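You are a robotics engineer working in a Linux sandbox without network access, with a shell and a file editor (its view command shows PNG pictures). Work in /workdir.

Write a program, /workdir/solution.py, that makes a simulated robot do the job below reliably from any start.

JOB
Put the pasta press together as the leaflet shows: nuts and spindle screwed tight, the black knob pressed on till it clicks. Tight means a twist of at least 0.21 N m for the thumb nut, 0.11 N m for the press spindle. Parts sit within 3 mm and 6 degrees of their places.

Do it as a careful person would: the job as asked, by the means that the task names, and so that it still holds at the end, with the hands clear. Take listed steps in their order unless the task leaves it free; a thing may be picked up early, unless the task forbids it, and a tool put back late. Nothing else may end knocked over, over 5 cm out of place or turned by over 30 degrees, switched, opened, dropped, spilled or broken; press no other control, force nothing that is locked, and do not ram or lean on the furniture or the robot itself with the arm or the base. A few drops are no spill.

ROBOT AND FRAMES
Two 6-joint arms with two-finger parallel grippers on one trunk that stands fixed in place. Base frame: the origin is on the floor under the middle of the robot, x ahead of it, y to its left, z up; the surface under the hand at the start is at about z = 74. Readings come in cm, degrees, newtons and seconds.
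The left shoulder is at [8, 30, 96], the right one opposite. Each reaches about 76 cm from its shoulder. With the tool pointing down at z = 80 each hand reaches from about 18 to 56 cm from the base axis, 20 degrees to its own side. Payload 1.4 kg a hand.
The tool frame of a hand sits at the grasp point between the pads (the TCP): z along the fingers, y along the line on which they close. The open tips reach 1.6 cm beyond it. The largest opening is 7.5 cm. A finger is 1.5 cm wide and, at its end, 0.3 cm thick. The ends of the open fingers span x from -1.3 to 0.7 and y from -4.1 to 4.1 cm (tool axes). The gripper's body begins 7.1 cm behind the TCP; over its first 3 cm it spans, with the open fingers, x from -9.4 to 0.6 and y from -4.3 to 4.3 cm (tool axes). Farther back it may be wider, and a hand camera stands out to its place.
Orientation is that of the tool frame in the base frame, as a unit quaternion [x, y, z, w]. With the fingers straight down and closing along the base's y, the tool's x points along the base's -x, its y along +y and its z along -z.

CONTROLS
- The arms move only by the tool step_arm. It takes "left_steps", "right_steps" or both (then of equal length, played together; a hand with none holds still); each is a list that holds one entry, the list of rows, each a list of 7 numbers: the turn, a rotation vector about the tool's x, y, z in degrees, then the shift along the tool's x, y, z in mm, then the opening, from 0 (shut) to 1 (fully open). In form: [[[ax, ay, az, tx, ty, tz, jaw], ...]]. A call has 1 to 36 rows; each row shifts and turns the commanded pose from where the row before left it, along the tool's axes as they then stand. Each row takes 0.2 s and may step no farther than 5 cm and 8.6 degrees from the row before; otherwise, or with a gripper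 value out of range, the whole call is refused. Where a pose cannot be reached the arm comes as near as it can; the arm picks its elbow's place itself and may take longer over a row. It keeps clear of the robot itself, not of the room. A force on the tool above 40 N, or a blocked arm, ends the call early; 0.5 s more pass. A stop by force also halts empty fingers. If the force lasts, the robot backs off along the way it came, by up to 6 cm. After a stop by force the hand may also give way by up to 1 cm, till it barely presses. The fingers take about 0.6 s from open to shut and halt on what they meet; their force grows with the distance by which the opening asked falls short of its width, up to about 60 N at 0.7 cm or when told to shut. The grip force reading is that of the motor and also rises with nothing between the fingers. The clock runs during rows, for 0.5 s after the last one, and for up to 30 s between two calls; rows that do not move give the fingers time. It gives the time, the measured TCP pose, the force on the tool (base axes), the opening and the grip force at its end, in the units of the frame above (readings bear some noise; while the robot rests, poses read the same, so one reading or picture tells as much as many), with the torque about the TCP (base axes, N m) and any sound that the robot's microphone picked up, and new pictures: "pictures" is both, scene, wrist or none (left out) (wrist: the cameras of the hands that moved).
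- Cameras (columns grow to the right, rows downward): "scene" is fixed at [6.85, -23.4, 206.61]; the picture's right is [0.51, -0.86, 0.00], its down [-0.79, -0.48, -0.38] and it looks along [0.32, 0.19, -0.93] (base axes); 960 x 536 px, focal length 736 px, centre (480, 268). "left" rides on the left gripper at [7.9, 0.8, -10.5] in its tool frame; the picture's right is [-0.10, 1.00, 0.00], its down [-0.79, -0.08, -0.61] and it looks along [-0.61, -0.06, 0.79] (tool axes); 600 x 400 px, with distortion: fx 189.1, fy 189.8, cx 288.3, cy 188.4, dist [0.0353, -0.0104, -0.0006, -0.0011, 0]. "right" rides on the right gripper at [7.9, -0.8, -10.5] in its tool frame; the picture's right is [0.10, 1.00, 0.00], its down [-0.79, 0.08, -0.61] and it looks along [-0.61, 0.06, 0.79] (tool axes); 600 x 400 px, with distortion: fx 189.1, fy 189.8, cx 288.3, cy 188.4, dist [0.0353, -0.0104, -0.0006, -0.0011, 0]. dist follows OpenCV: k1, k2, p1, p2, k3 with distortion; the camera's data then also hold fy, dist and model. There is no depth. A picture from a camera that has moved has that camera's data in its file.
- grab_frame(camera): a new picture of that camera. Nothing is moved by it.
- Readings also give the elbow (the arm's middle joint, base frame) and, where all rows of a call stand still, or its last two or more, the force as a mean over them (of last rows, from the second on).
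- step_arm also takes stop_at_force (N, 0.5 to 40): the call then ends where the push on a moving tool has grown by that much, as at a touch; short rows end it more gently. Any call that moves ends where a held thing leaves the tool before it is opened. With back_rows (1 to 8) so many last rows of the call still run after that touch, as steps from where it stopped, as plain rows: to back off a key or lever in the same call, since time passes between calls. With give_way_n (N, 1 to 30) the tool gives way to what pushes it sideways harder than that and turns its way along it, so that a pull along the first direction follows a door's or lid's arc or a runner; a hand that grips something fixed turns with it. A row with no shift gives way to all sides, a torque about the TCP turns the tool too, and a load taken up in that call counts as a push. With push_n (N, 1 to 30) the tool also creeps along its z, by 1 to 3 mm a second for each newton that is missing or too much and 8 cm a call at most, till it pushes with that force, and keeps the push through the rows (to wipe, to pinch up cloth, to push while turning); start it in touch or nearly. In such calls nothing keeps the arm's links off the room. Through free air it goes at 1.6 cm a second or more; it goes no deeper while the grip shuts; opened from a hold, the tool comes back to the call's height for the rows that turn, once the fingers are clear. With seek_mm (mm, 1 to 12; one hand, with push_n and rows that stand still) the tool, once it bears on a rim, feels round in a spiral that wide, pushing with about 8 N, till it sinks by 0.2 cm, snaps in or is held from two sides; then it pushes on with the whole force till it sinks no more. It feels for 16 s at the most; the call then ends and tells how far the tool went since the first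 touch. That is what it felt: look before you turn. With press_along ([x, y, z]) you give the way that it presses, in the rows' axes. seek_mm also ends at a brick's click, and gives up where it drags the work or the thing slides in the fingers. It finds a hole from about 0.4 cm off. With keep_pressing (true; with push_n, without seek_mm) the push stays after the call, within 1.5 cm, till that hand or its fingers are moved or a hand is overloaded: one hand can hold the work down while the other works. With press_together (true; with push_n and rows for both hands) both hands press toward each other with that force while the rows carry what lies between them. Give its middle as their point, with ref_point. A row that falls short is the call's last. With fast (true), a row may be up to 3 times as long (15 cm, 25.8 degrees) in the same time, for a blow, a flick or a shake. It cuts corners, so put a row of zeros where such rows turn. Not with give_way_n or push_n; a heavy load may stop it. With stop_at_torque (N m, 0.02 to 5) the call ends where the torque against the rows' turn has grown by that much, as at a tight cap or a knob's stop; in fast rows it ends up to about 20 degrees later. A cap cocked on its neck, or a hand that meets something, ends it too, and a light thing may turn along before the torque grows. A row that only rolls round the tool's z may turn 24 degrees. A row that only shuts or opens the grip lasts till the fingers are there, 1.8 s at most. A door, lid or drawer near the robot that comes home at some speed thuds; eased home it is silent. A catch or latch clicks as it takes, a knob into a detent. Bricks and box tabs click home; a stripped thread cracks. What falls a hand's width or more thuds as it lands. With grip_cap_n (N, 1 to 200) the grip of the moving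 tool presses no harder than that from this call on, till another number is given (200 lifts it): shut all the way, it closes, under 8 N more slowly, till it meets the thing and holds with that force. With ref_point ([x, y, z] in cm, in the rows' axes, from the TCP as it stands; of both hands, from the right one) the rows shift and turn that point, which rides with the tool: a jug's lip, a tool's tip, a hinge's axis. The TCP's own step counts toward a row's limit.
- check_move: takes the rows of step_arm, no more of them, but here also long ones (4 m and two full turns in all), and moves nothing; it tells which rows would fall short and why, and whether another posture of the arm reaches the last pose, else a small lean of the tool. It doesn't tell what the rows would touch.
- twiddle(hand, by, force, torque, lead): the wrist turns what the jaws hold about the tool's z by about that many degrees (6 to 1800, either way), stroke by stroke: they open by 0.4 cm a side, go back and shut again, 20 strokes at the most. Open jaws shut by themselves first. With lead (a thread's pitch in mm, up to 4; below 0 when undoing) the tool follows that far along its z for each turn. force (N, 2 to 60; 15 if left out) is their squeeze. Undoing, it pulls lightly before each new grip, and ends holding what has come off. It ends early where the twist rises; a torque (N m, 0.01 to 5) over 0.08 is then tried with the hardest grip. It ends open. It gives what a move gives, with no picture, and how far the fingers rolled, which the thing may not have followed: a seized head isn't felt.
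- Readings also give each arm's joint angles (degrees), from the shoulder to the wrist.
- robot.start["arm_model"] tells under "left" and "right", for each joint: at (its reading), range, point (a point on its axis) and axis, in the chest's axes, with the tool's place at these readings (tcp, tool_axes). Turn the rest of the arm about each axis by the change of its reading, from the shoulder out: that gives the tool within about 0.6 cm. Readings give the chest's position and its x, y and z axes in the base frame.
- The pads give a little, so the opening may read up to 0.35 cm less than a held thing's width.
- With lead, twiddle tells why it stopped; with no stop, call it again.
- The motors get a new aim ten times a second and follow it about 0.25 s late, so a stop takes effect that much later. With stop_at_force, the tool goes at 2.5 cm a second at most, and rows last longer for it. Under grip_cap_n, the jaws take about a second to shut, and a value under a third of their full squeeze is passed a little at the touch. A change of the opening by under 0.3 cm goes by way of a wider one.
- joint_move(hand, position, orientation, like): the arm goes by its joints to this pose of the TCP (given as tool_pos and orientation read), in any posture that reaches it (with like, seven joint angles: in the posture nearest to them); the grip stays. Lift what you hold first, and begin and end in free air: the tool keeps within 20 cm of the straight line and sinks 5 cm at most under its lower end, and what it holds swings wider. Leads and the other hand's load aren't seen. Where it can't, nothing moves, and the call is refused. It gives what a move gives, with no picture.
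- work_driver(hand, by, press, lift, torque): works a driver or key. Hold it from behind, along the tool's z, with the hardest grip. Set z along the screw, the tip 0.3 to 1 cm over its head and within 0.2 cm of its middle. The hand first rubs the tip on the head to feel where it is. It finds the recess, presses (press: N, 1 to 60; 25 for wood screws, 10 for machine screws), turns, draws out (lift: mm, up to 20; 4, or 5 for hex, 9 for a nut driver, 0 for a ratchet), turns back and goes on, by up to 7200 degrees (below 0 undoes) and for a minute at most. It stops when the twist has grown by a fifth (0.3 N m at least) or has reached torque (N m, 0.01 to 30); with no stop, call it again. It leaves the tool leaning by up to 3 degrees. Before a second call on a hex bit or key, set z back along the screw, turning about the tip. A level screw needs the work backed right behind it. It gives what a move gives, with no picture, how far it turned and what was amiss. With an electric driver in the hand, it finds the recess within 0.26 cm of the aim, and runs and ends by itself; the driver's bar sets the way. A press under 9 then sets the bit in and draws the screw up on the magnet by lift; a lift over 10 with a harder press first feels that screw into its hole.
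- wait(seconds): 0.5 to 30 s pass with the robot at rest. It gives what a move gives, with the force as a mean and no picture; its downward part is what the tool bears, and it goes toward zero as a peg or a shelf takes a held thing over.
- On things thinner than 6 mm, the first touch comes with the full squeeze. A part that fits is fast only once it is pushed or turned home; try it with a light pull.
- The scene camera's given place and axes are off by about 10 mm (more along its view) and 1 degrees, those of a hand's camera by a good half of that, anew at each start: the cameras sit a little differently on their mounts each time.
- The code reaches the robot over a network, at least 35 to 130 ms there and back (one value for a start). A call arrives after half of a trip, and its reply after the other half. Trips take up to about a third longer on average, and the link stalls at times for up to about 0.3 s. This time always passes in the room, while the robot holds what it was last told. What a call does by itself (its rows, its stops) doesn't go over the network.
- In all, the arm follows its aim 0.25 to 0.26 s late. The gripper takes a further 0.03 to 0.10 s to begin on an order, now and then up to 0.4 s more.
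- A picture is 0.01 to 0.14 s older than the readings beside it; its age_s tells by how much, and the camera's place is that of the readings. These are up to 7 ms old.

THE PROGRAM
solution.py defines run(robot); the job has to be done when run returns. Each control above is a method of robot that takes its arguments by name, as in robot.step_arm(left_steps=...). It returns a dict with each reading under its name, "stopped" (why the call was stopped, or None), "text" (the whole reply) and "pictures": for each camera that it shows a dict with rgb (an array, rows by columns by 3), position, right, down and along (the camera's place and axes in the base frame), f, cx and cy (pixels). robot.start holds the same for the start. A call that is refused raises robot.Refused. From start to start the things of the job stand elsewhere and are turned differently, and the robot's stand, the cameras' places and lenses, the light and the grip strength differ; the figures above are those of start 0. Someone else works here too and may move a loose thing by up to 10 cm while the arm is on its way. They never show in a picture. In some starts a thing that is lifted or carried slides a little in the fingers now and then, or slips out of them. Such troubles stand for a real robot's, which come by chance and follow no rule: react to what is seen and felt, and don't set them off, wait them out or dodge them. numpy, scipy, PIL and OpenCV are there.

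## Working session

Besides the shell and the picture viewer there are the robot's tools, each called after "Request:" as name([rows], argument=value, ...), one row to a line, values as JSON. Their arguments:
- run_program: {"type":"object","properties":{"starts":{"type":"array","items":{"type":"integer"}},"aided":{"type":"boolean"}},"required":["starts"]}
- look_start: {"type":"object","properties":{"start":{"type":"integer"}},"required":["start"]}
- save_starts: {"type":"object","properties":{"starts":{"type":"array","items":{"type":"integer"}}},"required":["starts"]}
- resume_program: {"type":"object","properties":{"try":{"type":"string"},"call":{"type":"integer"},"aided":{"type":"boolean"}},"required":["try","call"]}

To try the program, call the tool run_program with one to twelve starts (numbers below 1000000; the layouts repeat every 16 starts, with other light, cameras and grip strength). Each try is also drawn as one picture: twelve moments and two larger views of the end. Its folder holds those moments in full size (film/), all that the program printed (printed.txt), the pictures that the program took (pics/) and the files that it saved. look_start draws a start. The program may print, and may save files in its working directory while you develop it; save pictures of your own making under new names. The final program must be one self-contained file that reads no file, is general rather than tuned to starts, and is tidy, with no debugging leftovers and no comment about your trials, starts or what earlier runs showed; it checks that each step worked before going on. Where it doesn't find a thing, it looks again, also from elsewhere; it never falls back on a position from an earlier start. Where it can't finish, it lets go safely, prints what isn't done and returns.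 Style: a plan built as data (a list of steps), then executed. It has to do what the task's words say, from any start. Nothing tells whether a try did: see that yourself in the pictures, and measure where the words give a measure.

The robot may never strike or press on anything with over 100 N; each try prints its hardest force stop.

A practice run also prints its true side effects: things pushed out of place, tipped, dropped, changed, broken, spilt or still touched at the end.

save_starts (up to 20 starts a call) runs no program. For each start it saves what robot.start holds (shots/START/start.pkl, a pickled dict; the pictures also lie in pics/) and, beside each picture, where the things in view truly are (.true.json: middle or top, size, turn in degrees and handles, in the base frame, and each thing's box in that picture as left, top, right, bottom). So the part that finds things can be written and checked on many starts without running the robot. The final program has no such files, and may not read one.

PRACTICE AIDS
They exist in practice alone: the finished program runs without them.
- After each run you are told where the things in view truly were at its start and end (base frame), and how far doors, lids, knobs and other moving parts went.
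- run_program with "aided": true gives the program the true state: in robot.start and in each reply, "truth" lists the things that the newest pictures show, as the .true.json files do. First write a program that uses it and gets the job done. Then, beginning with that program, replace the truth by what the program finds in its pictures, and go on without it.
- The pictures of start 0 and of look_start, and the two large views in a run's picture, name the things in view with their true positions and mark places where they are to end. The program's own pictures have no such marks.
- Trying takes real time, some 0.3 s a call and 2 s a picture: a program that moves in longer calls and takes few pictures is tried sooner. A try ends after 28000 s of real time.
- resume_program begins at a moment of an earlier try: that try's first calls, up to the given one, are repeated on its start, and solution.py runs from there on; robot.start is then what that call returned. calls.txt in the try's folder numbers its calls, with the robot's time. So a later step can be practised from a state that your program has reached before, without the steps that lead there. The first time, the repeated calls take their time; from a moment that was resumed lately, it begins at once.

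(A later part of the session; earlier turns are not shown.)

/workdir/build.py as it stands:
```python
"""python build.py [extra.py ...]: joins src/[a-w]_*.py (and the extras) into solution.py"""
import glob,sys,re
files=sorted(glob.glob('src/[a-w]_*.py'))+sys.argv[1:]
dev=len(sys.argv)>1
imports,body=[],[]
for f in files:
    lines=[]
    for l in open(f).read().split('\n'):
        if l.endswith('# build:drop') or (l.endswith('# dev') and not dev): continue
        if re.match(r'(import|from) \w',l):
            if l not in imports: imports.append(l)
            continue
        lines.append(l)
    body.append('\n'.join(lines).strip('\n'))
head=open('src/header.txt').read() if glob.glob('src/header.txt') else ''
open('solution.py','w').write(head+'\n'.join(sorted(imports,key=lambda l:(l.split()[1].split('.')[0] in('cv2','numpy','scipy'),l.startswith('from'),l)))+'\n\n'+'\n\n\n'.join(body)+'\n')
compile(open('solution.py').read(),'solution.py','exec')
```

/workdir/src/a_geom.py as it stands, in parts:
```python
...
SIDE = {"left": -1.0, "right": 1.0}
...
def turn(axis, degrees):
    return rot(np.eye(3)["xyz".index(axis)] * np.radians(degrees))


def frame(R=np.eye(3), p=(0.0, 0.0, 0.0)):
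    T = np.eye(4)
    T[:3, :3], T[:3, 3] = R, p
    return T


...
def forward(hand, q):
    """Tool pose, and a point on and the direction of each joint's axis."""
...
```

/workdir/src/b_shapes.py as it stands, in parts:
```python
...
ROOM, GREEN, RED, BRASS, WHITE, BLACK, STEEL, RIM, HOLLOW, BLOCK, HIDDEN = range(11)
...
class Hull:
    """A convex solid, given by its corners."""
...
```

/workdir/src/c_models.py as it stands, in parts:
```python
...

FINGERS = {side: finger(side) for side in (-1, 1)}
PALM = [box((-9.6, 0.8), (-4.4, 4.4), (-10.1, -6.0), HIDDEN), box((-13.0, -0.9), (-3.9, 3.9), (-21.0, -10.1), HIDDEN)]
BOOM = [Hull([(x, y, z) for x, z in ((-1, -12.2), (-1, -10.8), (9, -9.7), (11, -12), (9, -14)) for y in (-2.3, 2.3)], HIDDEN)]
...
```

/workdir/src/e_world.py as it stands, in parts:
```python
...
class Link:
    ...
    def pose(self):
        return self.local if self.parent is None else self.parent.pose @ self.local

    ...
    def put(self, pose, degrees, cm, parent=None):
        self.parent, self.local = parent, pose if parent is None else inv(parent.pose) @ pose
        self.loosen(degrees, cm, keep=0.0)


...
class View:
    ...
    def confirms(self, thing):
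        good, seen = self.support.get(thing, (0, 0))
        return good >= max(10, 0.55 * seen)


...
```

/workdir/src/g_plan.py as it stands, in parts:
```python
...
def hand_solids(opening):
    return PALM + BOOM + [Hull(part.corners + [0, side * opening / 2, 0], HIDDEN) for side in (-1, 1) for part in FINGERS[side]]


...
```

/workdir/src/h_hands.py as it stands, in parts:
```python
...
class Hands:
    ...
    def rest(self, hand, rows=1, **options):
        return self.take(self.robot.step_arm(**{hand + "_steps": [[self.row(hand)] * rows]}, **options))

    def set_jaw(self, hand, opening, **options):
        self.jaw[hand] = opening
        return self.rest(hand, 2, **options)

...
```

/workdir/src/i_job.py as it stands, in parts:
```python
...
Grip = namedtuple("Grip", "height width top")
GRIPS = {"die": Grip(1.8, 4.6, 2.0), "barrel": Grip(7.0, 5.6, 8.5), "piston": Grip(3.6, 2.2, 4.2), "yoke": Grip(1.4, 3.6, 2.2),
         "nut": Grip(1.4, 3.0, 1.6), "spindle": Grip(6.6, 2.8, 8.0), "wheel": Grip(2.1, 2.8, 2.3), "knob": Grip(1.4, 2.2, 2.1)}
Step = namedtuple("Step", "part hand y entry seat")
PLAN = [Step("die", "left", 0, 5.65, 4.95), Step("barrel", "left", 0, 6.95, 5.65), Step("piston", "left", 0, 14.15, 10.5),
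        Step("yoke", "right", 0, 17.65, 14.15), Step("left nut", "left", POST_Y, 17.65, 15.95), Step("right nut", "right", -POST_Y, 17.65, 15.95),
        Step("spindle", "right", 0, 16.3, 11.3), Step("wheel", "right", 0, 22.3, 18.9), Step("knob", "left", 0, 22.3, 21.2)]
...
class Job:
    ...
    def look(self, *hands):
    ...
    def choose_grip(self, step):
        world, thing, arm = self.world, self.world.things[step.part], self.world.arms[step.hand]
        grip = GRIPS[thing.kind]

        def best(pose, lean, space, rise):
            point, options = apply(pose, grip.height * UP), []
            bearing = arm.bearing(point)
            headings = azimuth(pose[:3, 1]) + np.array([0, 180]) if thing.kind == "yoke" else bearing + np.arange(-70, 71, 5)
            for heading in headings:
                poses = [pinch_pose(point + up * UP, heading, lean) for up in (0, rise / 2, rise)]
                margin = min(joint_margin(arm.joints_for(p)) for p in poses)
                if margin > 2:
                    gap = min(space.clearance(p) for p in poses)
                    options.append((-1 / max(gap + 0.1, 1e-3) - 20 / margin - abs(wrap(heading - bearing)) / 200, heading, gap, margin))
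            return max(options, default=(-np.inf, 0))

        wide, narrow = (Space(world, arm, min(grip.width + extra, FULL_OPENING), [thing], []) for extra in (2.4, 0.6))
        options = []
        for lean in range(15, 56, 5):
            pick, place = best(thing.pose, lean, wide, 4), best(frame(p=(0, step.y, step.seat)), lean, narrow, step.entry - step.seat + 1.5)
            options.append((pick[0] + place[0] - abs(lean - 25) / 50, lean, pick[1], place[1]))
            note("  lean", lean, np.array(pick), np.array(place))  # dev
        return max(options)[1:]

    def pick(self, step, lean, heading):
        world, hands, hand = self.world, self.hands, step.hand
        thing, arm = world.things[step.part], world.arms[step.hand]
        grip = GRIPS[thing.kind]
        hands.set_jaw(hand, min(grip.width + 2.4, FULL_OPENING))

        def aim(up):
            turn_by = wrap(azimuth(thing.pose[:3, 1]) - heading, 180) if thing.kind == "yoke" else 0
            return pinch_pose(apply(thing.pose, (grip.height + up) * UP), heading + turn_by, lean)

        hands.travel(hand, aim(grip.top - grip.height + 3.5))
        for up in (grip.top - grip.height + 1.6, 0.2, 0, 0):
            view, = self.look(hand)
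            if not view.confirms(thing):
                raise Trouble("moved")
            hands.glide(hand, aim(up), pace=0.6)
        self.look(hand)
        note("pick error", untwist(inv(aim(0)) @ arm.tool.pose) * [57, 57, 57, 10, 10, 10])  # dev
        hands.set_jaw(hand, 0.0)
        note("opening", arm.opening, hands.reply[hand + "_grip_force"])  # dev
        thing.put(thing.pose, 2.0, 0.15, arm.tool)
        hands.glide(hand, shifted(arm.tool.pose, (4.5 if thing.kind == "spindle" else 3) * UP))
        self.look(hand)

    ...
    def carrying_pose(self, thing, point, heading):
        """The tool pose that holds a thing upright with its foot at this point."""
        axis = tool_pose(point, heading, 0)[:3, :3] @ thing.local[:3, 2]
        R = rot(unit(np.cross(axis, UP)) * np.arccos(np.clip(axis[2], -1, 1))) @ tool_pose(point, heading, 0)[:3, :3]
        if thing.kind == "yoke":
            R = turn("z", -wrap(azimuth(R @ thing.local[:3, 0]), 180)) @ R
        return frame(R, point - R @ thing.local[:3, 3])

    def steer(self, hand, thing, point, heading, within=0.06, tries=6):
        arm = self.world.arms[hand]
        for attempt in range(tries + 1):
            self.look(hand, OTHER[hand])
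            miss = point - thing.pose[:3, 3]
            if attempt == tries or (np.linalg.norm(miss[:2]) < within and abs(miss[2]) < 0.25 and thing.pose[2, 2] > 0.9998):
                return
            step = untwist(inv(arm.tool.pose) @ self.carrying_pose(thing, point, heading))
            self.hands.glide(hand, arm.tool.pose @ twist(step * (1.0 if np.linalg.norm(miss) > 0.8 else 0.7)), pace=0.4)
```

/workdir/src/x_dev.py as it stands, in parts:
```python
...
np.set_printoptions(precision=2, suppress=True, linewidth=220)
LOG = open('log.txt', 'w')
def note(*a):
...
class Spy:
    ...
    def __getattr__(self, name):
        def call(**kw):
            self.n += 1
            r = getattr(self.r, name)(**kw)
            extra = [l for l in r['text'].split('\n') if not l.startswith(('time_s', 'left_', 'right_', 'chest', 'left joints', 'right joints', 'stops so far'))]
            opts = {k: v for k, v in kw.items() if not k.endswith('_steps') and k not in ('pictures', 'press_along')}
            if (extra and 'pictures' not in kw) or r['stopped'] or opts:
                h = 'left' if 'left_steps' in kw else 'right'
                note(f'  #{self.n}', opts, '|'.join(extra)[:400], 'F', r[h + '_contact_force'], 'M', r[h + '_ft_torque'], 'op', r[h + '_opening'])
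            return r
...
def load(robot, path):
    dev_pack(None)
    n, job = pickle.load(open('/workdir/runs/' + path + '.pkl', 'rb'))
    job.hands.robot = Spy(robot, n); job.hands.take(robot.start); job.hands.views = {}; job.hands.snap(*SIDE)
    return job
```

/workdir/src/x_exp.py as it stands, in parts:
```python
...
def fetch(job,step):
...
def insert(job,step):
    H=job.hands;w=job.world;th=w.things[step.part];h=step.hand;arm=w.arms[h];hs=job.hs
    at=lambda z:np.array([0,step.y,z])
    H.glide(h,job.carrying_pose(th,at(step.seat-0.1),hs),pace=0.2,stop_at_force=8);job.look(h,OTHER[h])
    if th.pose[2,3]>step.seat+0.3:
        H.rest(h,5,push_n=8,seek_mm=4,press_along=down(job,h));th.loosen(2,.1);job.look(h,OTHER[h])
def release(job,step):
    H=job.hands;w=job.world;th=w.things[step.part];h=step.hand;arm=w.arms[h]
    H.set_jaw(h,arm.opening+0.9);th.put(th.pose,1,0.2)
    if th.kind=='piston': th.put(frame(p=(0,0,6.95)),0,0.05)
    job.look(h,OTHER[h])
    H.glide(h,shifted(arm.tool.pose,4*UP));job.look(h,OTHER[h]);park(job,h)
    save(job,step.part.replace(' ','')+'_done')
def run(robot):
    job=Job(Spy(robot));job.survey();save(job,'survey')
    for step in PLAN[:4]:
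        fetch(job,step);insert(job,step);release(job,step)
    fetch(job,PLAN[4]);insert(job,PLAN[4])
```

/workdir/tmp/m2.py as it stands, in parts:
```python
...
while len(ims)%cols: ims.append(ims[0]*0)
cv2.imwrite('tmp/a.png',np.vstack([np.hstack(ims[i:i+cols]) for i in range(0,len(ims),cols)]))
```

```bash
cd /workdir && cat runs/009*/log.txt; head -c 600 runs/008*/calls.txt
```

```text
probe [-2.79  0.   -1.43] 7.5 thick 1.06
probe [-3.34 -0.07 -2.43] 7.09 thick 1.26
probe [-3.07 -0.08 -3.09] 6.61 thick 1.5
probe [-3.19 -0.04 -3.58] 6.54 thick 1.54
probe [-2.83 -0.04 -4.32] 6.53 thick 1.54
probe [-2.92 -0.12 -4.99] 6.14 thick 1.74
probe [-3.06 -0.14 -5.67] 4.85 thick 2.38
probe [-3.36 -0.07 -6.62] 4.54 thick 2.54
probe [-2.97 -0.09 -7.16] 4.52 thick 2.55
probe [-4.27 -0.08 -6.84] 4.54 thick 2.54
probe [-4.23 -0.07 -4.97] 6.51 thick 1.55
probe [-4.74 -0.09 -4.89] 6.34 thick 1.64
probe [-4.86 -0.06 -4.71] 6.26 thick 1.68
probe [-4.45 -0.03 -3.56] 6.54 thick 1.54
probe [-4.49 -0.05 -2.8 ] 6.72 thick 1.45
probe [-4.04  0.   -1.71] 7.5 thick 1.06
probe [-6.15  0.05 -3.06] 7.46 thick 1.08
probe [-5.98 -0.73 -3.32] 7.45 thick 1.08
probe [-6.02 -0.07 -4.33] 5.53 thick 2.04
probe [-6.12 -0.2  -5.  ] 5.2 thick 2.21
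probe [-6.01 -0.1  -5.72] 4.57 thick 2.52
probe [-6.18 -0.08 -6.56] 4.54 thick 2.54
probe [-6.15 -0.06 -7.25] 4.51 thick 2.55
probe [-6.81 -0.09 -7.06] 4.51 thick 2.55
probe [-6.56 -0.07 -6.07] 4.54 thick 2.54
probe [-6.82 -0.11 -5.37] 4.69 thick 2.46
probe [-7.15 -0.07 -4.96] 4.95 thick 2.33
probe [-6.85 -0.96 -3.81] 7.46 thick 1.08
probe [-8.42 -0.07 -5.27] 4.66 thick 2.48
probe [-8.14 -0.07 -5.82] 4.56 thick 2.53
probe [-7.9  -0.06 -6.42] 4.54 thick 2.54
probe [-8.04 -0.01 -7.13] 4.4 thick 2.61
probe [-8.99  0.   -6.44] 3.72 thick 2.95
probe [-8.95 -0.04 -5.63] 4.56 thick 2.53
1 1.8 s step_arm
2 3.3 s step_arm
3 4.3 s step_arm
4 6.0 s step_arm
5 7.7 s step_arm
6 8.8 s step_arm
7 10.4 s step_arm
8 11.8 s step_arm
9 12.9 s step_arm
10 37.9 s step_arm
11 39.5 s step_arm
12 42.5 s step_arm
13 43.3 s step_arm
14 45.0 s step_arm
15 45.9 s step_arm
16 47.7 s step_arm
17 48.6 s step_arm
18 49.8 s step_arm
19 50.6 s step_arm
20 51.8 s step_arm
21 52.7 s step_arm
22 54.9 s step_arm
23 56.3 s step_arm
24 57.2 s step_arm
25 61.2 s step_arm
26 65.3 s step_arm
27 66.2 s step_arm
28 68.9 s step_arm
29 69.8 s step_arm
30 72.4 s step_arm
31 73.4 s step_arm
32 75.9 s step_arm
33 76.8
```

```bash
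cd /workdir && python - <<'E'
s=open('src/c_models.py').read()
s=s.replace('''FINGERS = {''','''JAW_LEVELS = [(1.6, 0.7, -1.3, 0.35), (-0.8, 0.7, -2.9, 0.75), (-2.7, 0.7, -5.0, 1.55), (-3.9, 0.7, -6.4, 1.7),
              (-5.2, 0.7, -9.4, 2.55), (-7.6, 0.7, -9.4, 2.6)]
FINGERS = {''')
open('src/c_models.py','w').write(s)
s=open('src/g_plan.py').read()
s=s.replace('''    return PALM + BOOM + [Hull(part.corners + [0, side * opening / 2, 0], HIDDEN) for side in (-1, 1) for part in FINGERS[side]]
''','''    return PALM + BOOM + [Hull([(x, side * (opening / 2 + y), z) for z, near, far, thick in JAW_LEVELS[k:k + 2]
                                for x in (near, far) for y in (0, thick)], HIDDEN)
                          for k in range(len(JAW_LEVELS) - 1) for side in (-1, 1)]
''')
open('src/g_plan.py','w').write(s)
s=open('src/i_job.py').read()
s=s.replace('"part hand y entry seat")','"part hand y entry seat tip", defaults=[0])').replace('Step("die", "left", 0, 5.65, 4.95)','Step("die", "left", 0, 6.0, 5.35, 10)')
s=s.replace("best(frame(p=(0, step.y, step.seat)), lean, narrow","best(frame(p=(0, step.y, step.seat)), lean + step.tip, narrow")
s=s.replace('''        if thing.kind == "yoke":
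            R = turn("z", -wrap''','''        R = turn("y", -10 * (thing.kind == "die")) @ R
        if thing.kind == "yoke":
            R = turn("z", -wrap''').replace(" and thing.pose[2, 2] > 0.9998","").replace('"barrel": Grip(7.0','"barrel": Grip(7.3')
open('src/i_job.py','w').write(s)
s=open('src/x_exp.py').read()
s=s[:s.index('def run(')]
open('src/x_exp.py','w').write(s)
E
cat > src/x_run.py <<'E'
def run(robot):
    job=load(robot,'008_start0/survey')
    for step in PLAN[:4]:
        fetch(job,step);insert(job,step)
        if step.part=='die':
            for f in(20,10,5,2): job.hands.rest('left',5,grip_cap_n=f)
            job.look('left','right');job.hands.set_jaw('left',4.7,grip_cap_n=200)
        release(job,step)
    fetch(job,PLAN[4]);insert(job,PLAN[4])
E
python build.py src/x_dev.py src/x_exp.py src/x_run.py
```

```text
(no output)
```

Request:
resume_program(try="008_start0", call=9, aided=true)

```text
start 0: the program crashed; ended at 280 s after 139 calls; force stops 0; side effects: none; picture: runs/010_start0/film.png
truly, at the start (base frame, cm): pasta die middle [46.3, 8.3, 75.0], turned -73.0 degrees; press barrel middle [49.3, 30.2, 78.2], turned -82.0 degrees; press piston middle [48.1, 21.6, 76.1], turned -118.0 degrees; press yoke middle [35.6, -16.2, 75.1], turned -106.0 degrees; hand wheel middle [62.2, -25.4, 75.1], turned -97.0 degrees; thumb nut middle [59.5, -0.5, 74.8], turned -76.0 degrees; thumb nut middle [51.2, -18.8, 74.8], turned -97.0 degrees; press spindle middle [48.5, -38.0, 80.3], turned -90.0 degrees; spindle knob middle [51.8, 15.3, 75.0], turned -99.0 degrees; leaflet middle [74.7, 5.3, 87.3], turned -95.0 degrees
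truly, at the end (base frame, cm): press barrel middle [49.9, -4.9, 83.9], turned -73.0 degrees; press piston middle [49.8, -5.0, 83.1], turned -141.0 degrees; press yoke middle [35.6, -16.2, 75.1], turned -106.0 degrees; hand wheel middle [62.2, -25.4, 75.1], turned -97.0 degrees; thumb nut middle [59.5, -0.5, 74.8], turned -76.0 degrees; thumb nut middle [51.2, -18.8, 74.8], turned -97.0 degrees; press spindle middle [48.5, -38.0, 80.3], turned -90.0 degrees; spindle knob middle [51.8, 15.3, 75.0], turned -99.0 degrees; leaflet middle [74.7, 5.3, 87.3], turned -95.0 degrees
Traceback (most recent call last):
  File "solution.py", line 1206, in run
    fetch(job,step);insert(job,step)
    ~~~~~^^^^^^^^^^
  File "solution.py", line 1184, in fetch
    H.travel(h,job.carrying_pose(th,at(step.entry+1.5),hs))
    ~~~~~~~~^^^^^^^^^^^^^^^^^^^^^^^^^^^^^^^^^^^^^^^^^^^^^^^
  File "solution.py", line 979, in travel
    return self.follow(hand, space.route(goal))
                             ~~~~~~~~~~~^^^^^^
  File "solution.py", line 876, in route
    raise Trouble(f"the {arm.hand} hand has no clear way")
<run_path>.Trouble: the right hand has no clear way
```

```bash
cd /workdir && grep -v "  lean" runs/010*/log.txt
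```

```text
== die
grip 50 -43.47 1.37
  #14 look die [-3.74 13.37 -0.  ] [0. 0.]  119/133 base 307/372 true [-3.7 13.3  0. ] 0 -73.0
  #16 look die [-3.76 13.36  0.  ] [ 0. -0.]  100/126 base 251/317 true [-3.7 13.3  0. ] 0 -73.0
  #18 look die [-3.76 13.36  0.  ] [ 0. -0.]  75/107 base 116/236 true [-3.7 13.3  0. ] 0 -73.0
  #20 look die [-3.76 13.35  0.  ] [ 0. -0.]  73/106 base 149/248 true [-3.7 13.3  0. ] 0 -73.0
  #22 look die [-3.77 13.36  0.  ] [ 0. -0.]  73/105 base 137/238 true [-3.7 13.3  0. ] 0 -73.0
pick error [ 0.05 -0.19  0.13  0.22 -0.61  0.01]
opening 4.32 59.7
  #25 look die [-5.04 13.91  1.57] [ 3.8 -3. ]  67/73 base 189/263 true [-4.9 13.8  1.5] 3 -73.0
observer [ -0. -25.  16.] [  5.46 -13.92  10.51] [ 0.25  0.43 -0.87]
  #28 look die [-0.11  0.23  7.6 ] [-11.1  -1.2]  87/107 35/49 base 342/552 252/327 true [-0.3  0.2  6.9] 13 -31.0
  #30 look die [ 0.   -0.25  6.64] [-9.5 -0. ]  60/79 30/53 base 451/709 251/314 true [-0.2 -0.2  6. ] 11 -29.0
  #32 look die [-0.06 -0.09  6.43] [-9.1 -0.1]  51/75 27/53 base 423/723 249/314 true [-0.2 -0.1  5.8] 11 -29.0
  #34 look die [0.02 0.04 6.33] [-10.6  -0. ]  44/74 30/50 base 414/678 258/315 true [-0.2  0.   5.7] 12 -29.0
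SAVED die_over call 34 t 54.0
  #35 {'stop_at_force': 8}  F [-1.8, 1.0, -1.8] M [0.05, 0.01, 0.02] op 4.32
  #36 look die [ 0.04 -0.04  5.47] [-10.3   0.1]  13/24 16/32 base 426/637 268/313 true [-0.2  0.   4.9] 12 -29.0
  #37 {'grip_cap_n': 20}  F [-0.9, 0.7, -1.5] M [0.06, 0.04, -0.03] op 4.35
  #38 {'grip_cap_n': 10}  F [-0.7, -0.2, -1.8] M [0.0, 0.07, 0.02] op 4.39
  #39 {'grip_cap_n': 5}  F [0.3, 0.1, -1.3] M [0.04, 0.03, 0.03] op 4.4
  #40 {'grip_cap_n': 2}  F [-2.0, 1.4, -0.7] M [-0.01, 0.04, -0.01] op 4.4
  #41 look die [ 0.1  -0.08  5.42] [-10.8   0.5]  17/32 16/32 base 437/653 263/313 true [ 0.  -0.1  4.9] 12 -28.0
  #42 {'grip_cap_n': 200}  F [-0.9, 0.8, 0.0] M [0.02, 0.02, -0.01] op 4.69
  #44 look die [ 0.72 -0.43  6.15] [-12.3   1.8]  1/66 8/54 base 485/671 252/307 true [ 0.  -0.1  5. ] 0 -27.0
  #46 look die [ 0.72 -0.43  6.15] [-12.3   1.8]  2/133 8/70 base 370/429 236/310 true [ 0.  -0.1  5. ] 0 -27.0
SAVED die_done call 47 t 80.7
== barrel
grip 30 -0.02 -63.66
  #51 look barrel [-0.56 35.41  0.  ] [-0. -0.]  65/284 base 63/64 true [ 5.8 30.5  0. ] 0 -83.0
trouble moved
  #53 look barrel [-0.56 35.41  0.  ] [-0. -0.]  0/0 0/0 base 199/237 210/265 true [ 5.8 30.5  0. ] 0 -83.0
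  #56 look barrel [ 6.01 30.58 -0.  ] [-0.  0.]  189/264 base 8/8 true [ 5.8 30.5  0. ] 0 -83.0
  #58 look barrel [ 5.97 30.61 -0.  ] [-0. -0.]  148/225 base 7/8 true [ 5.8 30.5  0. ] 0 -83.0
  #60 look barrel [ 5.91 30.57 -0.  ] [-0. -0.]  195/217 base 12/12 true [ 5.8 30.5  0. ] 0 -83.0
  #62 look barrel [ 5.89 30.56 -0.  ] [-0. -0.]  200/218 base 8/9 true [ 5.8 30.5  0. ] 0 -83.0
  #64 look barrel [ 5.88 30.55 -0.  ] [-0. -0.]  203/218 base 10/11 true [ 5.8 30.5  0. ] 0 -83.0
pick error [ 0.32 -0.03  0.    0.37 -0.41  0.63]
opening 5.46 59.8
  #67 look barrel [ 3.16 30.89  0.35] [ 5.3 -0.8]  172/207 base 25/30 true [ 3.5 30.7  0. ] 5 -83.0
observer [ -0.   -25.    16.95] [  6.82 -17.02   8.49] [ 0.19  0.18 -0.97]
  #70 look barrel [0.44 0.88 8.67] [-1.9 -2.7]  137/204 77/87 base 315/396 255/319 true [0.3 0.7 8.4] 4 -78.0
  #72 look barrel [0.04 0.16 7.42] [ 0.  -0.3]  157/201 75/90 base 342/406 252/302 true [0.  0.1 7.4] 0 -76.0
  #74 look barrel [0.09 0.03 7.51] [-0.1  0.1]  159/203 78/97 base 352/411 256/304 true [0.1 0.  7.5] 0 -76.0
  #76 look barrel [0.13 0.03 7.54] [-0.2 -0.1]  159/202 76/89 base 349/411 256/306 true [0.1 0.  7.5] 0 -76.0
  #78 look barrel [-0.12 -0.13  7.17] [0.4 0.4]  160/202 71/88 base 344/409 250/298 true [-0.1 -0.1  7.2] 0 -77.0
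  #80 look barrel [-0.21  0.09  7.17] [ 0.3 -0.2]  161/205 73/90 base 353/408 253/303 true [-0.2  0.1  7.2] 0 -76.0
  #82 look barrel [-0.02 -0.04  7.5 ] [-0.  -0.2]  162/202 75/90 base 361/418 235/305 true [ 0.  -0.1  7.5] 0 -76.0
SAVED barrel_over call 82 t 139.0
  #83 {'stop_at_force': 8}  F [-1.1, 0.4, -3.3] M [0.0, 0.1, 0.0] op 5.46
  #84 look barrel [ 0.08 -0.16  5.88] [ 0.2 -0.1]  141/187 65/103 base 336/387 219/286 true [ 0.1 -0.2  5.9] 0 -76.0
  #86 look barrel [ 0.62 -0.12  5.82] [-1.5 -0.4]  117/221 18/108 base 322/416 211/281 true [ 0.1 -0.2  5.7] 0 -76.0
  #88 look barrel [ 0.28 -0.11  5.8 ] [-0.6 -0.3]  178/266 59/129 base 204/242 197/271 true [ 0.1 -0.2  5.7] 0 -76.0
SAVED barrel_done call 89 t 154.5
== piston
grip 35 -11.75 -38.88
  #93 look piston [-1.8 26.7 -0. ] [-0. -0.]  123/124 base 170/207 true [-1.9 26.6  0. ] 0 -118.0
  #95 look piston [-1.82 26.72 -0.  ] [-0. -0.]  116/133 base 185/227 true [-1.9 26.6  0. ] 0 -118.0
  #97 look piston [-1.82 26.73 -0.  ] [-0. -0.]  124/148 base 189/230 true [-1.9 26.6  0. ] 0 -118.0
  #99 look piston [-1.82 26.74 -0.  ] [-0. -0.]  123/148 base 188/221 true [-1.9 26.6  0. ] 0 -118.0
  #101 look piston [-1.83 26.75 -0.  ] [-0. -0.]  129/148 base 187/226 true [-1.9 26.6  0. ] 0 -118.0
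pick error [ 0.19  0.05 -0.    0.58  0.19  0.84]
opening 2.06 60.2
  #104 look piston [-2.22 26.74  2.92] [ 2.  -0.3]  105/122 base 188/215 true [-2.1 26.6  2.8] 0 -118.0
observer [-17.68 -17.68  24.15] [ -7.26 -16.72  15.68] [ 0.26 -0.   -0.97]
  #107 look piston [ 0.06 -0.12 15.53] [ 0.3 -0.1]  92/122 12/64 base 265/321 299/352 true [-0.1  0.  15.4] 1 -146.0
  #109 look piston [ 0.13  0.17 14.36] [-0.2 -0.3]  87/116 24/60 base 308/357 302/352 true [ 0.1  0.2 14.2] 2 -145.0
  #111 look piston [-0.11  0.04 14.56] [-0.  -0.1]  86/113 19/62 base 296/350 297/352 true [-0.2  0.1 14.4] 1 -146.0
  #113 look piston [ 0.04 -0.19 15.05] [-0.   0.3]  99/124 17/64 base 288/332 300/352 true [-0.1  0.  14.9] 2 -146.0
  #115 look piston [ 0.17 -0.1  14.5 ] [-0.5  0.3]  96/121 14/62 base 286/345 303/352 true [ 0.   0.1 14.4] 2 -146.0
  #117 look piston [-0.04  0.04 14.34] [ 0.  -0.2]  83/108 4/58 base 307/359 297/352 true [-0.2  0.2 14.3] 1 -146.0
  #119 look piston [ 0.13 -0.08 14.91] [-0.1  0.2]  93/122 14/64 base 280/336 302/352 true [-0.1  0.1 14.8] 2 -146.0
SAVED piston_over call 119 t 199.4
  #120 {'stop_at_force': 8}  F [0.3, -0.4, 0.5] M [0.01, 0.04, 0.04] op 2.06
  #121 look piston [ 0.12 -0.23 10.97] [-1.   1.1]  18/20 0/3 base 340/429 281/333 true [ 0.  -0.1 10.8] 2 -146.0
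  #122 {'push_n': 8, 'seek_mm': 4} the left tool went since the first touch: [0.09, -0.04, -0.13] F [-1.0, 0.3, 9.4] M [0.37, 0.5, -0.02] op 2.04
  #123 look piston [ 0.29 -0.36  9.14] [-1.7  1.6]  0/0 0/0 base 342/455 266/319 true [ 0.2 -0.2  9.1] 0 -146.0
  #125 look piston [0.   0.   6.95] [0. 0.]  0/0 0/0 base 322/442 272/320 true [ 0.  -0.3  7. ] 0 -142.0
  #127 look piston [0.   0.   6.95] [0. 0.]  0/0 0/0 base 316/414 264/336 true [-0.2 -0.1  7. ] 0 -141.0
SAVED piston_done call 128 t 237.2
== yoke
grip 45 74.03 90.0
  #132 look yoke [-14.47 -11.28  -0.  ] [-0.  0.] -16 307/363 base 145/220 true [-14.4 -11.2   0. ] 0 -106.0
  #134 look yoke [-14.47 -11.29  -0.  ] [-0.  0.] -16 306/369 base 151/223 true [-14.4 -11.2   0. ] 0 -106.0
  #136 look yoke [-14.48 -11.29  -0.  ] [-0.  0.] -16 135/332 base 111/208 true [-14.4 -11.2   0. ] 0 -106.0
trouble moved
  #138 look yoke [-14.48 -11.29  -0.  ] [-0.  0.] -16 0/0 0/0 base 166/204 198/242 true [-14.4 -11.2   0. ] 0 -106.0
  #141 look yoke [-14.41 -11.31   0.  ] [ 0. -0.] -16 298/376 base 184/265 true [-14.4 -11.2   0. ] 0 -106.0
  #143 look yoke [-14.43 -11.32   0.  ] [ 0. -0.] -16 265/367 base 147/254 true [-14.4 -11.2   0. ] 0 -106.0
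  #145 look yoke [-14.45 -11.31   0.  ] [ 0. -0.] -16 94/244 base 105/230 true [-14.4 -11.2   0. ] 0 -106.0
trouble moved
  #147 look yoke [-14.45 -11.31   0.  ] [ 0. -0.] -16 0/0 0/0 base 164/204 198/241 true [-14.4 -11.2   0. ] 0 -106.0
observer [-0.   17.   24.65] [ 0.67  4.12 23.11] [ 0.09 -0.7  -0.71]
```

```bash
cd /workdir && cat > tmp/m3.py <<'E'
import sys,cv2,numpy as np,glob
# m3.py RUN name[:x,y,w] ... ; montage of overlays (coordinates in the 2x upright picture)
d=sorted(glob.glob('runs/'+sys.argv[1]+'*'))[0];ims=[]
W=900 if len(sys.argv)<=6 else 640
for a in sys.argv[2:]:
    n,_,c=a.partition(':');im=cv2.imread(f'{d}/o{int(n[:-1]):04d}{n[-1]}.jpg')
    if c: x,y,w=map(int,c.split(','));im=cv2.getRectSubPix(im,(w,w*2//3),(x,y))
    im=cv2.resize(im,(W,W*2//3),interpolation=cv2.INTER_AREA if im.shape[1]>W else cv2.INTER_CUBIC);cv2.putText(im,n,(5,20),0,0.6,(255,255,0),2);ims.append(im)
cols=min(len(ims),2 if W==900 else 3)
while len(ims)%cols: ims.append(ims[0]*0)
cv2.imwrite('tmp/a.png',np.vstack([np.hstack(ims[i:i+cols]) for i in range(0,len(ims),cols)]))
E
python tmp/m3.py 010 136r 34l 119r 119l
cat > tmp/t9.py <<'E'
from dev import *
import glob
for f in sorted(glob.glob('runs/006*/log.pkl')):
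    L=pickle.load(open(f,'rb'))
    for h in SIDE:
        E=[];Tq=[]
        for t,d in L:
            c,m,F,M=d[h];T,P,A=forward(h,m);E.append(np.radians(c-m));Tq.append(-(A@M+np.cross(A,T[:3,3]-P)@F/100))
        E=np.array(E);Tq=np.array(Tq)
        print(h,np.array([np.polyfit(E[:,j],Tq[:,j],1)[0] for j in range(6)]),Tq.std(0))
E
python tmp/t9.py
```

```text
left [ 15.71  -0.04  34.69 -17.94   3.07   4.53] [0.26 0.33 0.55 0.4  0.09 0.04]
right [ 14.57   0.37  40.47 -19.77  -0.05   4.45] [0.29 0.32 0.54 0.39 0.1  0.04]
left [ 25.78  -2.08  31.99 -18.14   0.55   2.67] [0.26 0.33 0.55 0.39 0.09 0.03]
right [22.77 -2.07 29.62 -1.79 -1.18  3.04] [0.28 0.36 0.59 0.41 0.09 0.04]
```

View /workdir/tmp/a.png

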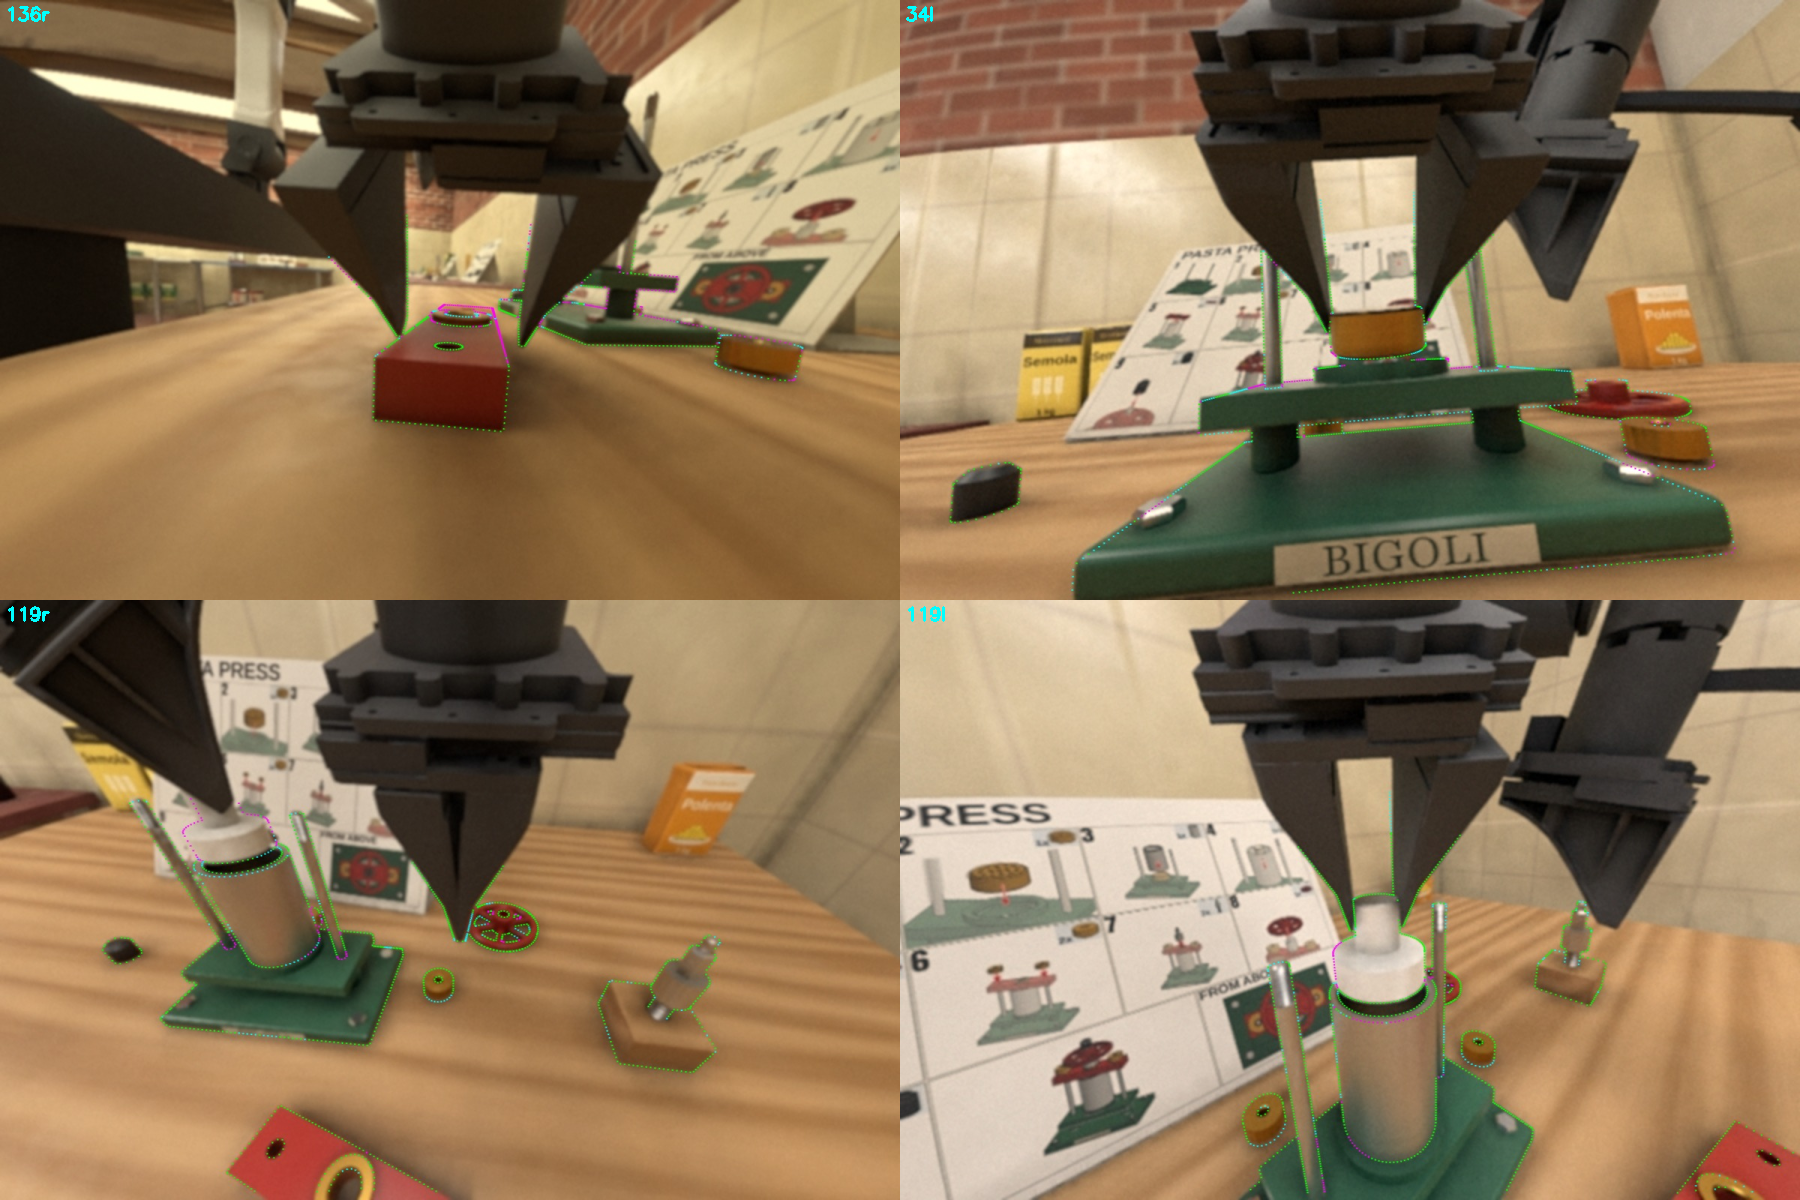

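```bash
cd /workdir && python - <<'E'
s=open('src/i_job.py').read()
s=s.replace("            if not view.confirms(thing):\n","            if up > 1 and not view.confirms(thing):\n")
open('src/i_job.py','w').write(s)
s=open('src/x_dev.py').read()
s=s.replace("            extra = [l","            pickle.dump((self.n, kw, {k: v for k, v in r.items() if k != 'pictures'}), CALLS); CALLS.flush()\n            extra = [l").replace("LOG = open(","CALLS = open('calls.pkl', 'wb')\nLOG = open(")
open('src/x_dev.py','w').write(s)
E
cat > src/x_run.py <<'E'
def run(robot):
    job=load(robot,'010_start0/piston_done');job.world.things['die'].put(frame(p=(0,0,4.95)),0,0.05)
    for step in PLAN[3:4]:
        fetch(job,step);insert(job,step);release(job,step)
    fetch(job,PLAN[4]);insert(job,PLAN[4])
E
python build.py src/x_dev.py src/x_exp.py src/x_run.py
```

```text
(no output)
```

Request:
resume_program(try="010_start0", call=128, aided=true)

```text
start 0: the program crashed; ended at 343 s after 50 calls; force stops 0; side effects: none; picture: runs/011_start0/film.png
truly, at the start (base frame, cm): pasta die middle [46.3, 8.3, 75.0], turned -73.0 degrees; press barrel middle [49.3, 30.2, 78.2], turned -82.0 degrees; press piston middle [48.1, 21.6, 76.1], turned -118.0 degrees; press yoke middle [35.6, -16.2, 75.1], turned -106.0 degrees; hand wheel middle [62.2, -25.4, 75.1], turned -97.0 degrees; thumb nut middle [59.5, -0.5, 74.8], turned -76.0 degrees; thumb nut middle [51.2, -18.8, 74.8], turned -97.0 degrees; press spindle middle [48.5, -38.0, 80.3], turned -90.0 degrees; spindle knob middle [51.8, 15.3, 75.0], turned -99.0 degrees; leaflet middle [74.7, 5.3, 87.3], turned -95.0 degrees
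truly, at the end (base frame, cm): press barrel middle [49.9, -4.9, 83.9], turned -73.0 degrees; press piston middle [49.8, -5.0, 83.1], turned -141.0 degrees; press yoke middle [51.5, -5.1, 90.0], turned -90.0 degrees; hand wheel middle [62.2, -25.4, 75.1], turned -97.0 degrees; thumb nut middle [59.5, -0.5, 74.8], turned -76.0 degrees; thumb nut middle [51.2, -18.8, 74.8], turned -97.0 degrees; press spindle middle [48.5, -38.0, 80.3], turned -90.0 degrees; spindle knob middle [51.8, 15.3, 75.0], turned -99.0 degrees
Traceback (most recent call last):
  File "solution.py", line 1209, in run
    fetch(job,PLAN[4]);insert(job,PLAN[4])
    ~~~~~^^^^^^^^^^^^^
  File "solution.py", line 1186, in fetch
    H.travel(h,job.carrying_pose(th,at(step.entry+1.5),hs))
    ~~~~~~~~^^^^^^^^^^^^^^^^^^^^^^^^^^^^^^^^^^^^^^^^^^^^^^^
  File "solution.py", line 979, in travel
    return self.follow(hand, space.route(goal))
                             ~~~~~~~~~~~^^^^^^
  File "solution.py", line 876, in route
    raise Trouble(f"the {arm.hand} hand has no clear way")
<run_path>.Trouble: the left hand has no clear way
```

```bash
cd /workdir && cat runs/011*/log.txt
```

```text
== yoke
  lean 15 [-1.8  74.03  0.77 50.98] [-inf   0.]
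  lean 20 [-1.92 74.03  0.7  47.37] [-inf   0.]
  lean 25 [-2.05 74.03  0.64 44.  ] [-6.93 90.    0.27  5.08]
  lean 30 [-2.18 74.03  0.59 40.88] [-5.52 90.    0.17 12.74]
  lean 35 [-2.3  74.03  0.55 38.03] [-5.35 90.    0.15 18.54]
  lean 40 [-2.42 74.03  0.52 35.45] [-4.27 90.    0.22 23.79]
  lean 45 [-2.52 74.03  0.5  33.19] [-3.65 90.    0.28 28.82]
  lean 50 [-2.6  74.03  0.48 31.23] [-3.48 90.    0.29 33.84]
  lean 55 [-1000.92    74.03    -0.16    29.61] [-4.17 90.    0.2  35.51]
grip 45 74.03 90.0
  #133 look yoke [-14.46 -11.27  -0.  ] [-0.  0.] -16 315/363 base 146/221 true [-14.4 -11.2   0. ] 0 -106.0
  #135 look yoke [-14.47 -11.29  -0.  ] [-0.  0.] -16 301/366 base 152/222 true [-14.4 -11.2   0. ] 0 -106.0
  #137 look yoke [-14.48 -11.29  -0.  ] [-0.  0.] -16 133/339 base 99/205 true [-14.4 -11.2   0. ] 0 -106.0
  #139 look yoke [-14.5  -11.29  -0.  ] [-0.  0.] -16 148/323 base 103/205 true [-14.4 -11.2   0. ] 0 -106.0
  #141 look yoke [-14.53 -11.3   -0.  ] [-0.  0.] -16 140/322 base 105/214 true [-14.4 -11.2   0. ] 0 -106.0
pick error [ 0.04 -0.11 -0.2  -0.16  0.44  0.52]
opening 3.55 59.9
  #144 look yoke [-15.32 -11.47   2.68] [2.2 0.6] -14 139/294 base 216/314 true [-14.9 -11.3   2.6] 1 -106.0
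observer [-18.19  10.5   25.65] [-7.95 12.42 17.89] [ 0.25  0.07 -0.97]
  #147 look yoke [ 0.25 -0.42 18.66] [0.1 0.3] -1 121/293 107/172 base 56/76 288/362 true [ 0.4 -0.4 18.5] 1 -92.0
  #149 look yoke [ 0.14 -0.05 18.32] [ 0.1 -0.1] 0 127/297 120/177 base 51/73 289/348 true [ 0.3 -0.1 18.2] 1 -92.0
  #151 look yoke [ 0.12  0.06 18.33] [-0.1 -0. ] 0 135/301 121/182 base 56/74 286/347 true [ 0.3  0.  18.2] 1 -91.0
  #153 look yoke [-0.05  0.04 17.94] [ 0.7 -0.2] 0 137/303 127/181 base 57/75 278/339 true [ 0.2  0.  17.8] 1 -91.0
  #155 look yoke [-0.17 -0.03 17.96] [ 0.8 -0. ] 0 135/303 119/178 base 56/77 277/338 true [ 0.  -0.1 17.8] 1 -92.0
  #157 look yoke [-0.04 -0.05 18.05] [0.  0.1] 0 135/303 126/178 base 53/76 277/342 true [ 0.1 -0.1 17.9] 1 -92.0
  #159 look yoke [-0.16 -0.1  18.12] [0.2 0.3] 0 127/302 125/177 base 57/77 280/341 true [ 0.  -0.1 17.9] 1 -91.0
SAVED yoke_over call 159 t 281.0
  #160 {'stop_at_force': 8} stopped in row 9 (right hand): the force on the tool changed by as much as was asked; the commanded pose now lies on the row's line, as far along as the tool got F [0.3, -0.4, 0.1] M [0.03, 0.04, -0.01] op 3.55
  #161 look yoke [ 0.23  0.23 17.91] [-1.  -0.4] 0 127/300 135/186 base 53/72 278/341 true [ 0.4  0.1 17.8] 2 -91.0
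  #162 {'push_n': 8, 'seek_mm': 4} the right tool went since the first touch: [0.33, -0.41, 0.0] F [0.2, -1.7, 5.7] M [0.41, 0.15, 0.02] op 3.55
  #163 look yoke [ 0.69 -0.06 18.01] [-5.9 -0.4] 1 111/207 117/170 base 69/82 280/343 true [ 0.8 -0.2 17.7] 6 -91.0
  #165 look yoke [ 0.25 -0.98 15.86] [-4.6  3.7] 0 18/192 18/158 base 104/111 257/314 true [ 1.5 -0.1 14.2] 90 -90.0
  #167 look yoke [ 0.25 -0.98 15.86] [-4.6  3.7] 0 23/340 20/206 base 54/78 256/315 true [ 1.5 -0.1 14.2] 90 -90.0
SAVED yoke_done call 168 t 316.5
== left nut
  lean 15 [-inf   0.] [-inf   0.]
  lean 20 [-inf   0.] [-inf   0.]
  lean 25 [-inf   0.] [-81.08 -29.57  -0.09   2.05]
  lean 30 [-inf   0.] [-3.54 -4.57  0.37 15.68]
  lean 35 [ -5.12 -45.03   0.23   9.8 ] [-2.8   0.43  0.43 26.48]
  lean 40 [ -5.41 -60.03   0.15  16.41] [-2.56  5.43  0.47 33.27]
  lean 45 [ -4.51 -75.03   0.47   7.91] [-2.66  5.43  0.4  42.15]
  lean 50 [ -4.   -80.03   0.48   9.91] [-2.95 10.43  0.34 45.13]
  lean 55 [-1000.35   -30.03    -1.36    56.59] [-3.03 20.43  0.35 38.89]
grip 50 -80.03 10.43
trouble the left hand has no clear way
  #172 look nut [9.54 4.55 0.  ] [0. 0.]  0/0 0/0 base 148/182 177/203 true [9.5 4.5 0. ] 0 -76.0
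  lean 15 [-inf   0.] [-inf   0.]
  lean 20 [-inf   0.] [-inf   0.]
  lean 25 [-inf   0.] [-15.95 -19.56   0.04   2.29]
  lean 30 [-inf   0.] [-3.45 -4.56  0.37 16.74]
  lean 35 [ -6.27 -45.15   0.31   5.34] [-2.94  0.44  0.39 27.12]
  lean 40 [ -3.68 -50.15   0.27  21.96] [-3.19  5.44  0.32 33.69]
  lean 45 [ -4.97 -70.15   0.19  14.93] [-3.02  5.44  0.33 42.52]
  lean 50 [ -3.1  -75.15   0.46  18.54] [-3.85 10.44  0.21 45.37]
  lean 55 [-1000.36   -30.15    -1.71    54.84] [-5.52 10.44  0.11 44.3 ]
  #175 look nut [9.75 4.31 0.  ] [0. 0.]  40/96 base 200/225 true [9.5 4.5 0. ] 0 -76.0
trouble moved
  #177 look nut [9.75 4.31 0.  ] [0. 0.]  0/0 0/0 base 143/175 173/202 true [9.5 4.5 0. ] 0 -76.0
  lean 15 [-inf   0.] [-inf   0.]
  lean 20 [-inf   0.] [-inf   0.]
  lean 25 [-inf   0.] [-14.73 -29.54  -0.01   4.86]
  lean 30 [-inf   0.] [-3.3  -4.54  0.41 16.63]
  lean 35 [ -5.56 -45.09   0.35   6.1 ] [-3.12  0.46  0.35 27.1 ]
  lean 40 [ -3.69 -55.09   0.3   18.81] [-3.04  0.46  0.33 37.69]
  lean 45 [ -4.86 -70.09   0.2   15.35] [-3.14  5.46  0.3  42.56]
  lean 50 [ -3.46 -75.09   0.36  18.92] [-4.05  5.46  0.19 50.26]
  lean 55 [-1000.36   -30.09    -1.63    55.15] [-5.16 10.46  0.12 44.31]
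observer [-21.65  -7.3   27.65] [-19.74   0.4   16.83] [ 0.  0. -1.]
```

```bash
cd /workdir && python tmp/m3.py 011 159r:600,480,700 159l 144r:600,480,600 175l
```

```text
(no output)
```

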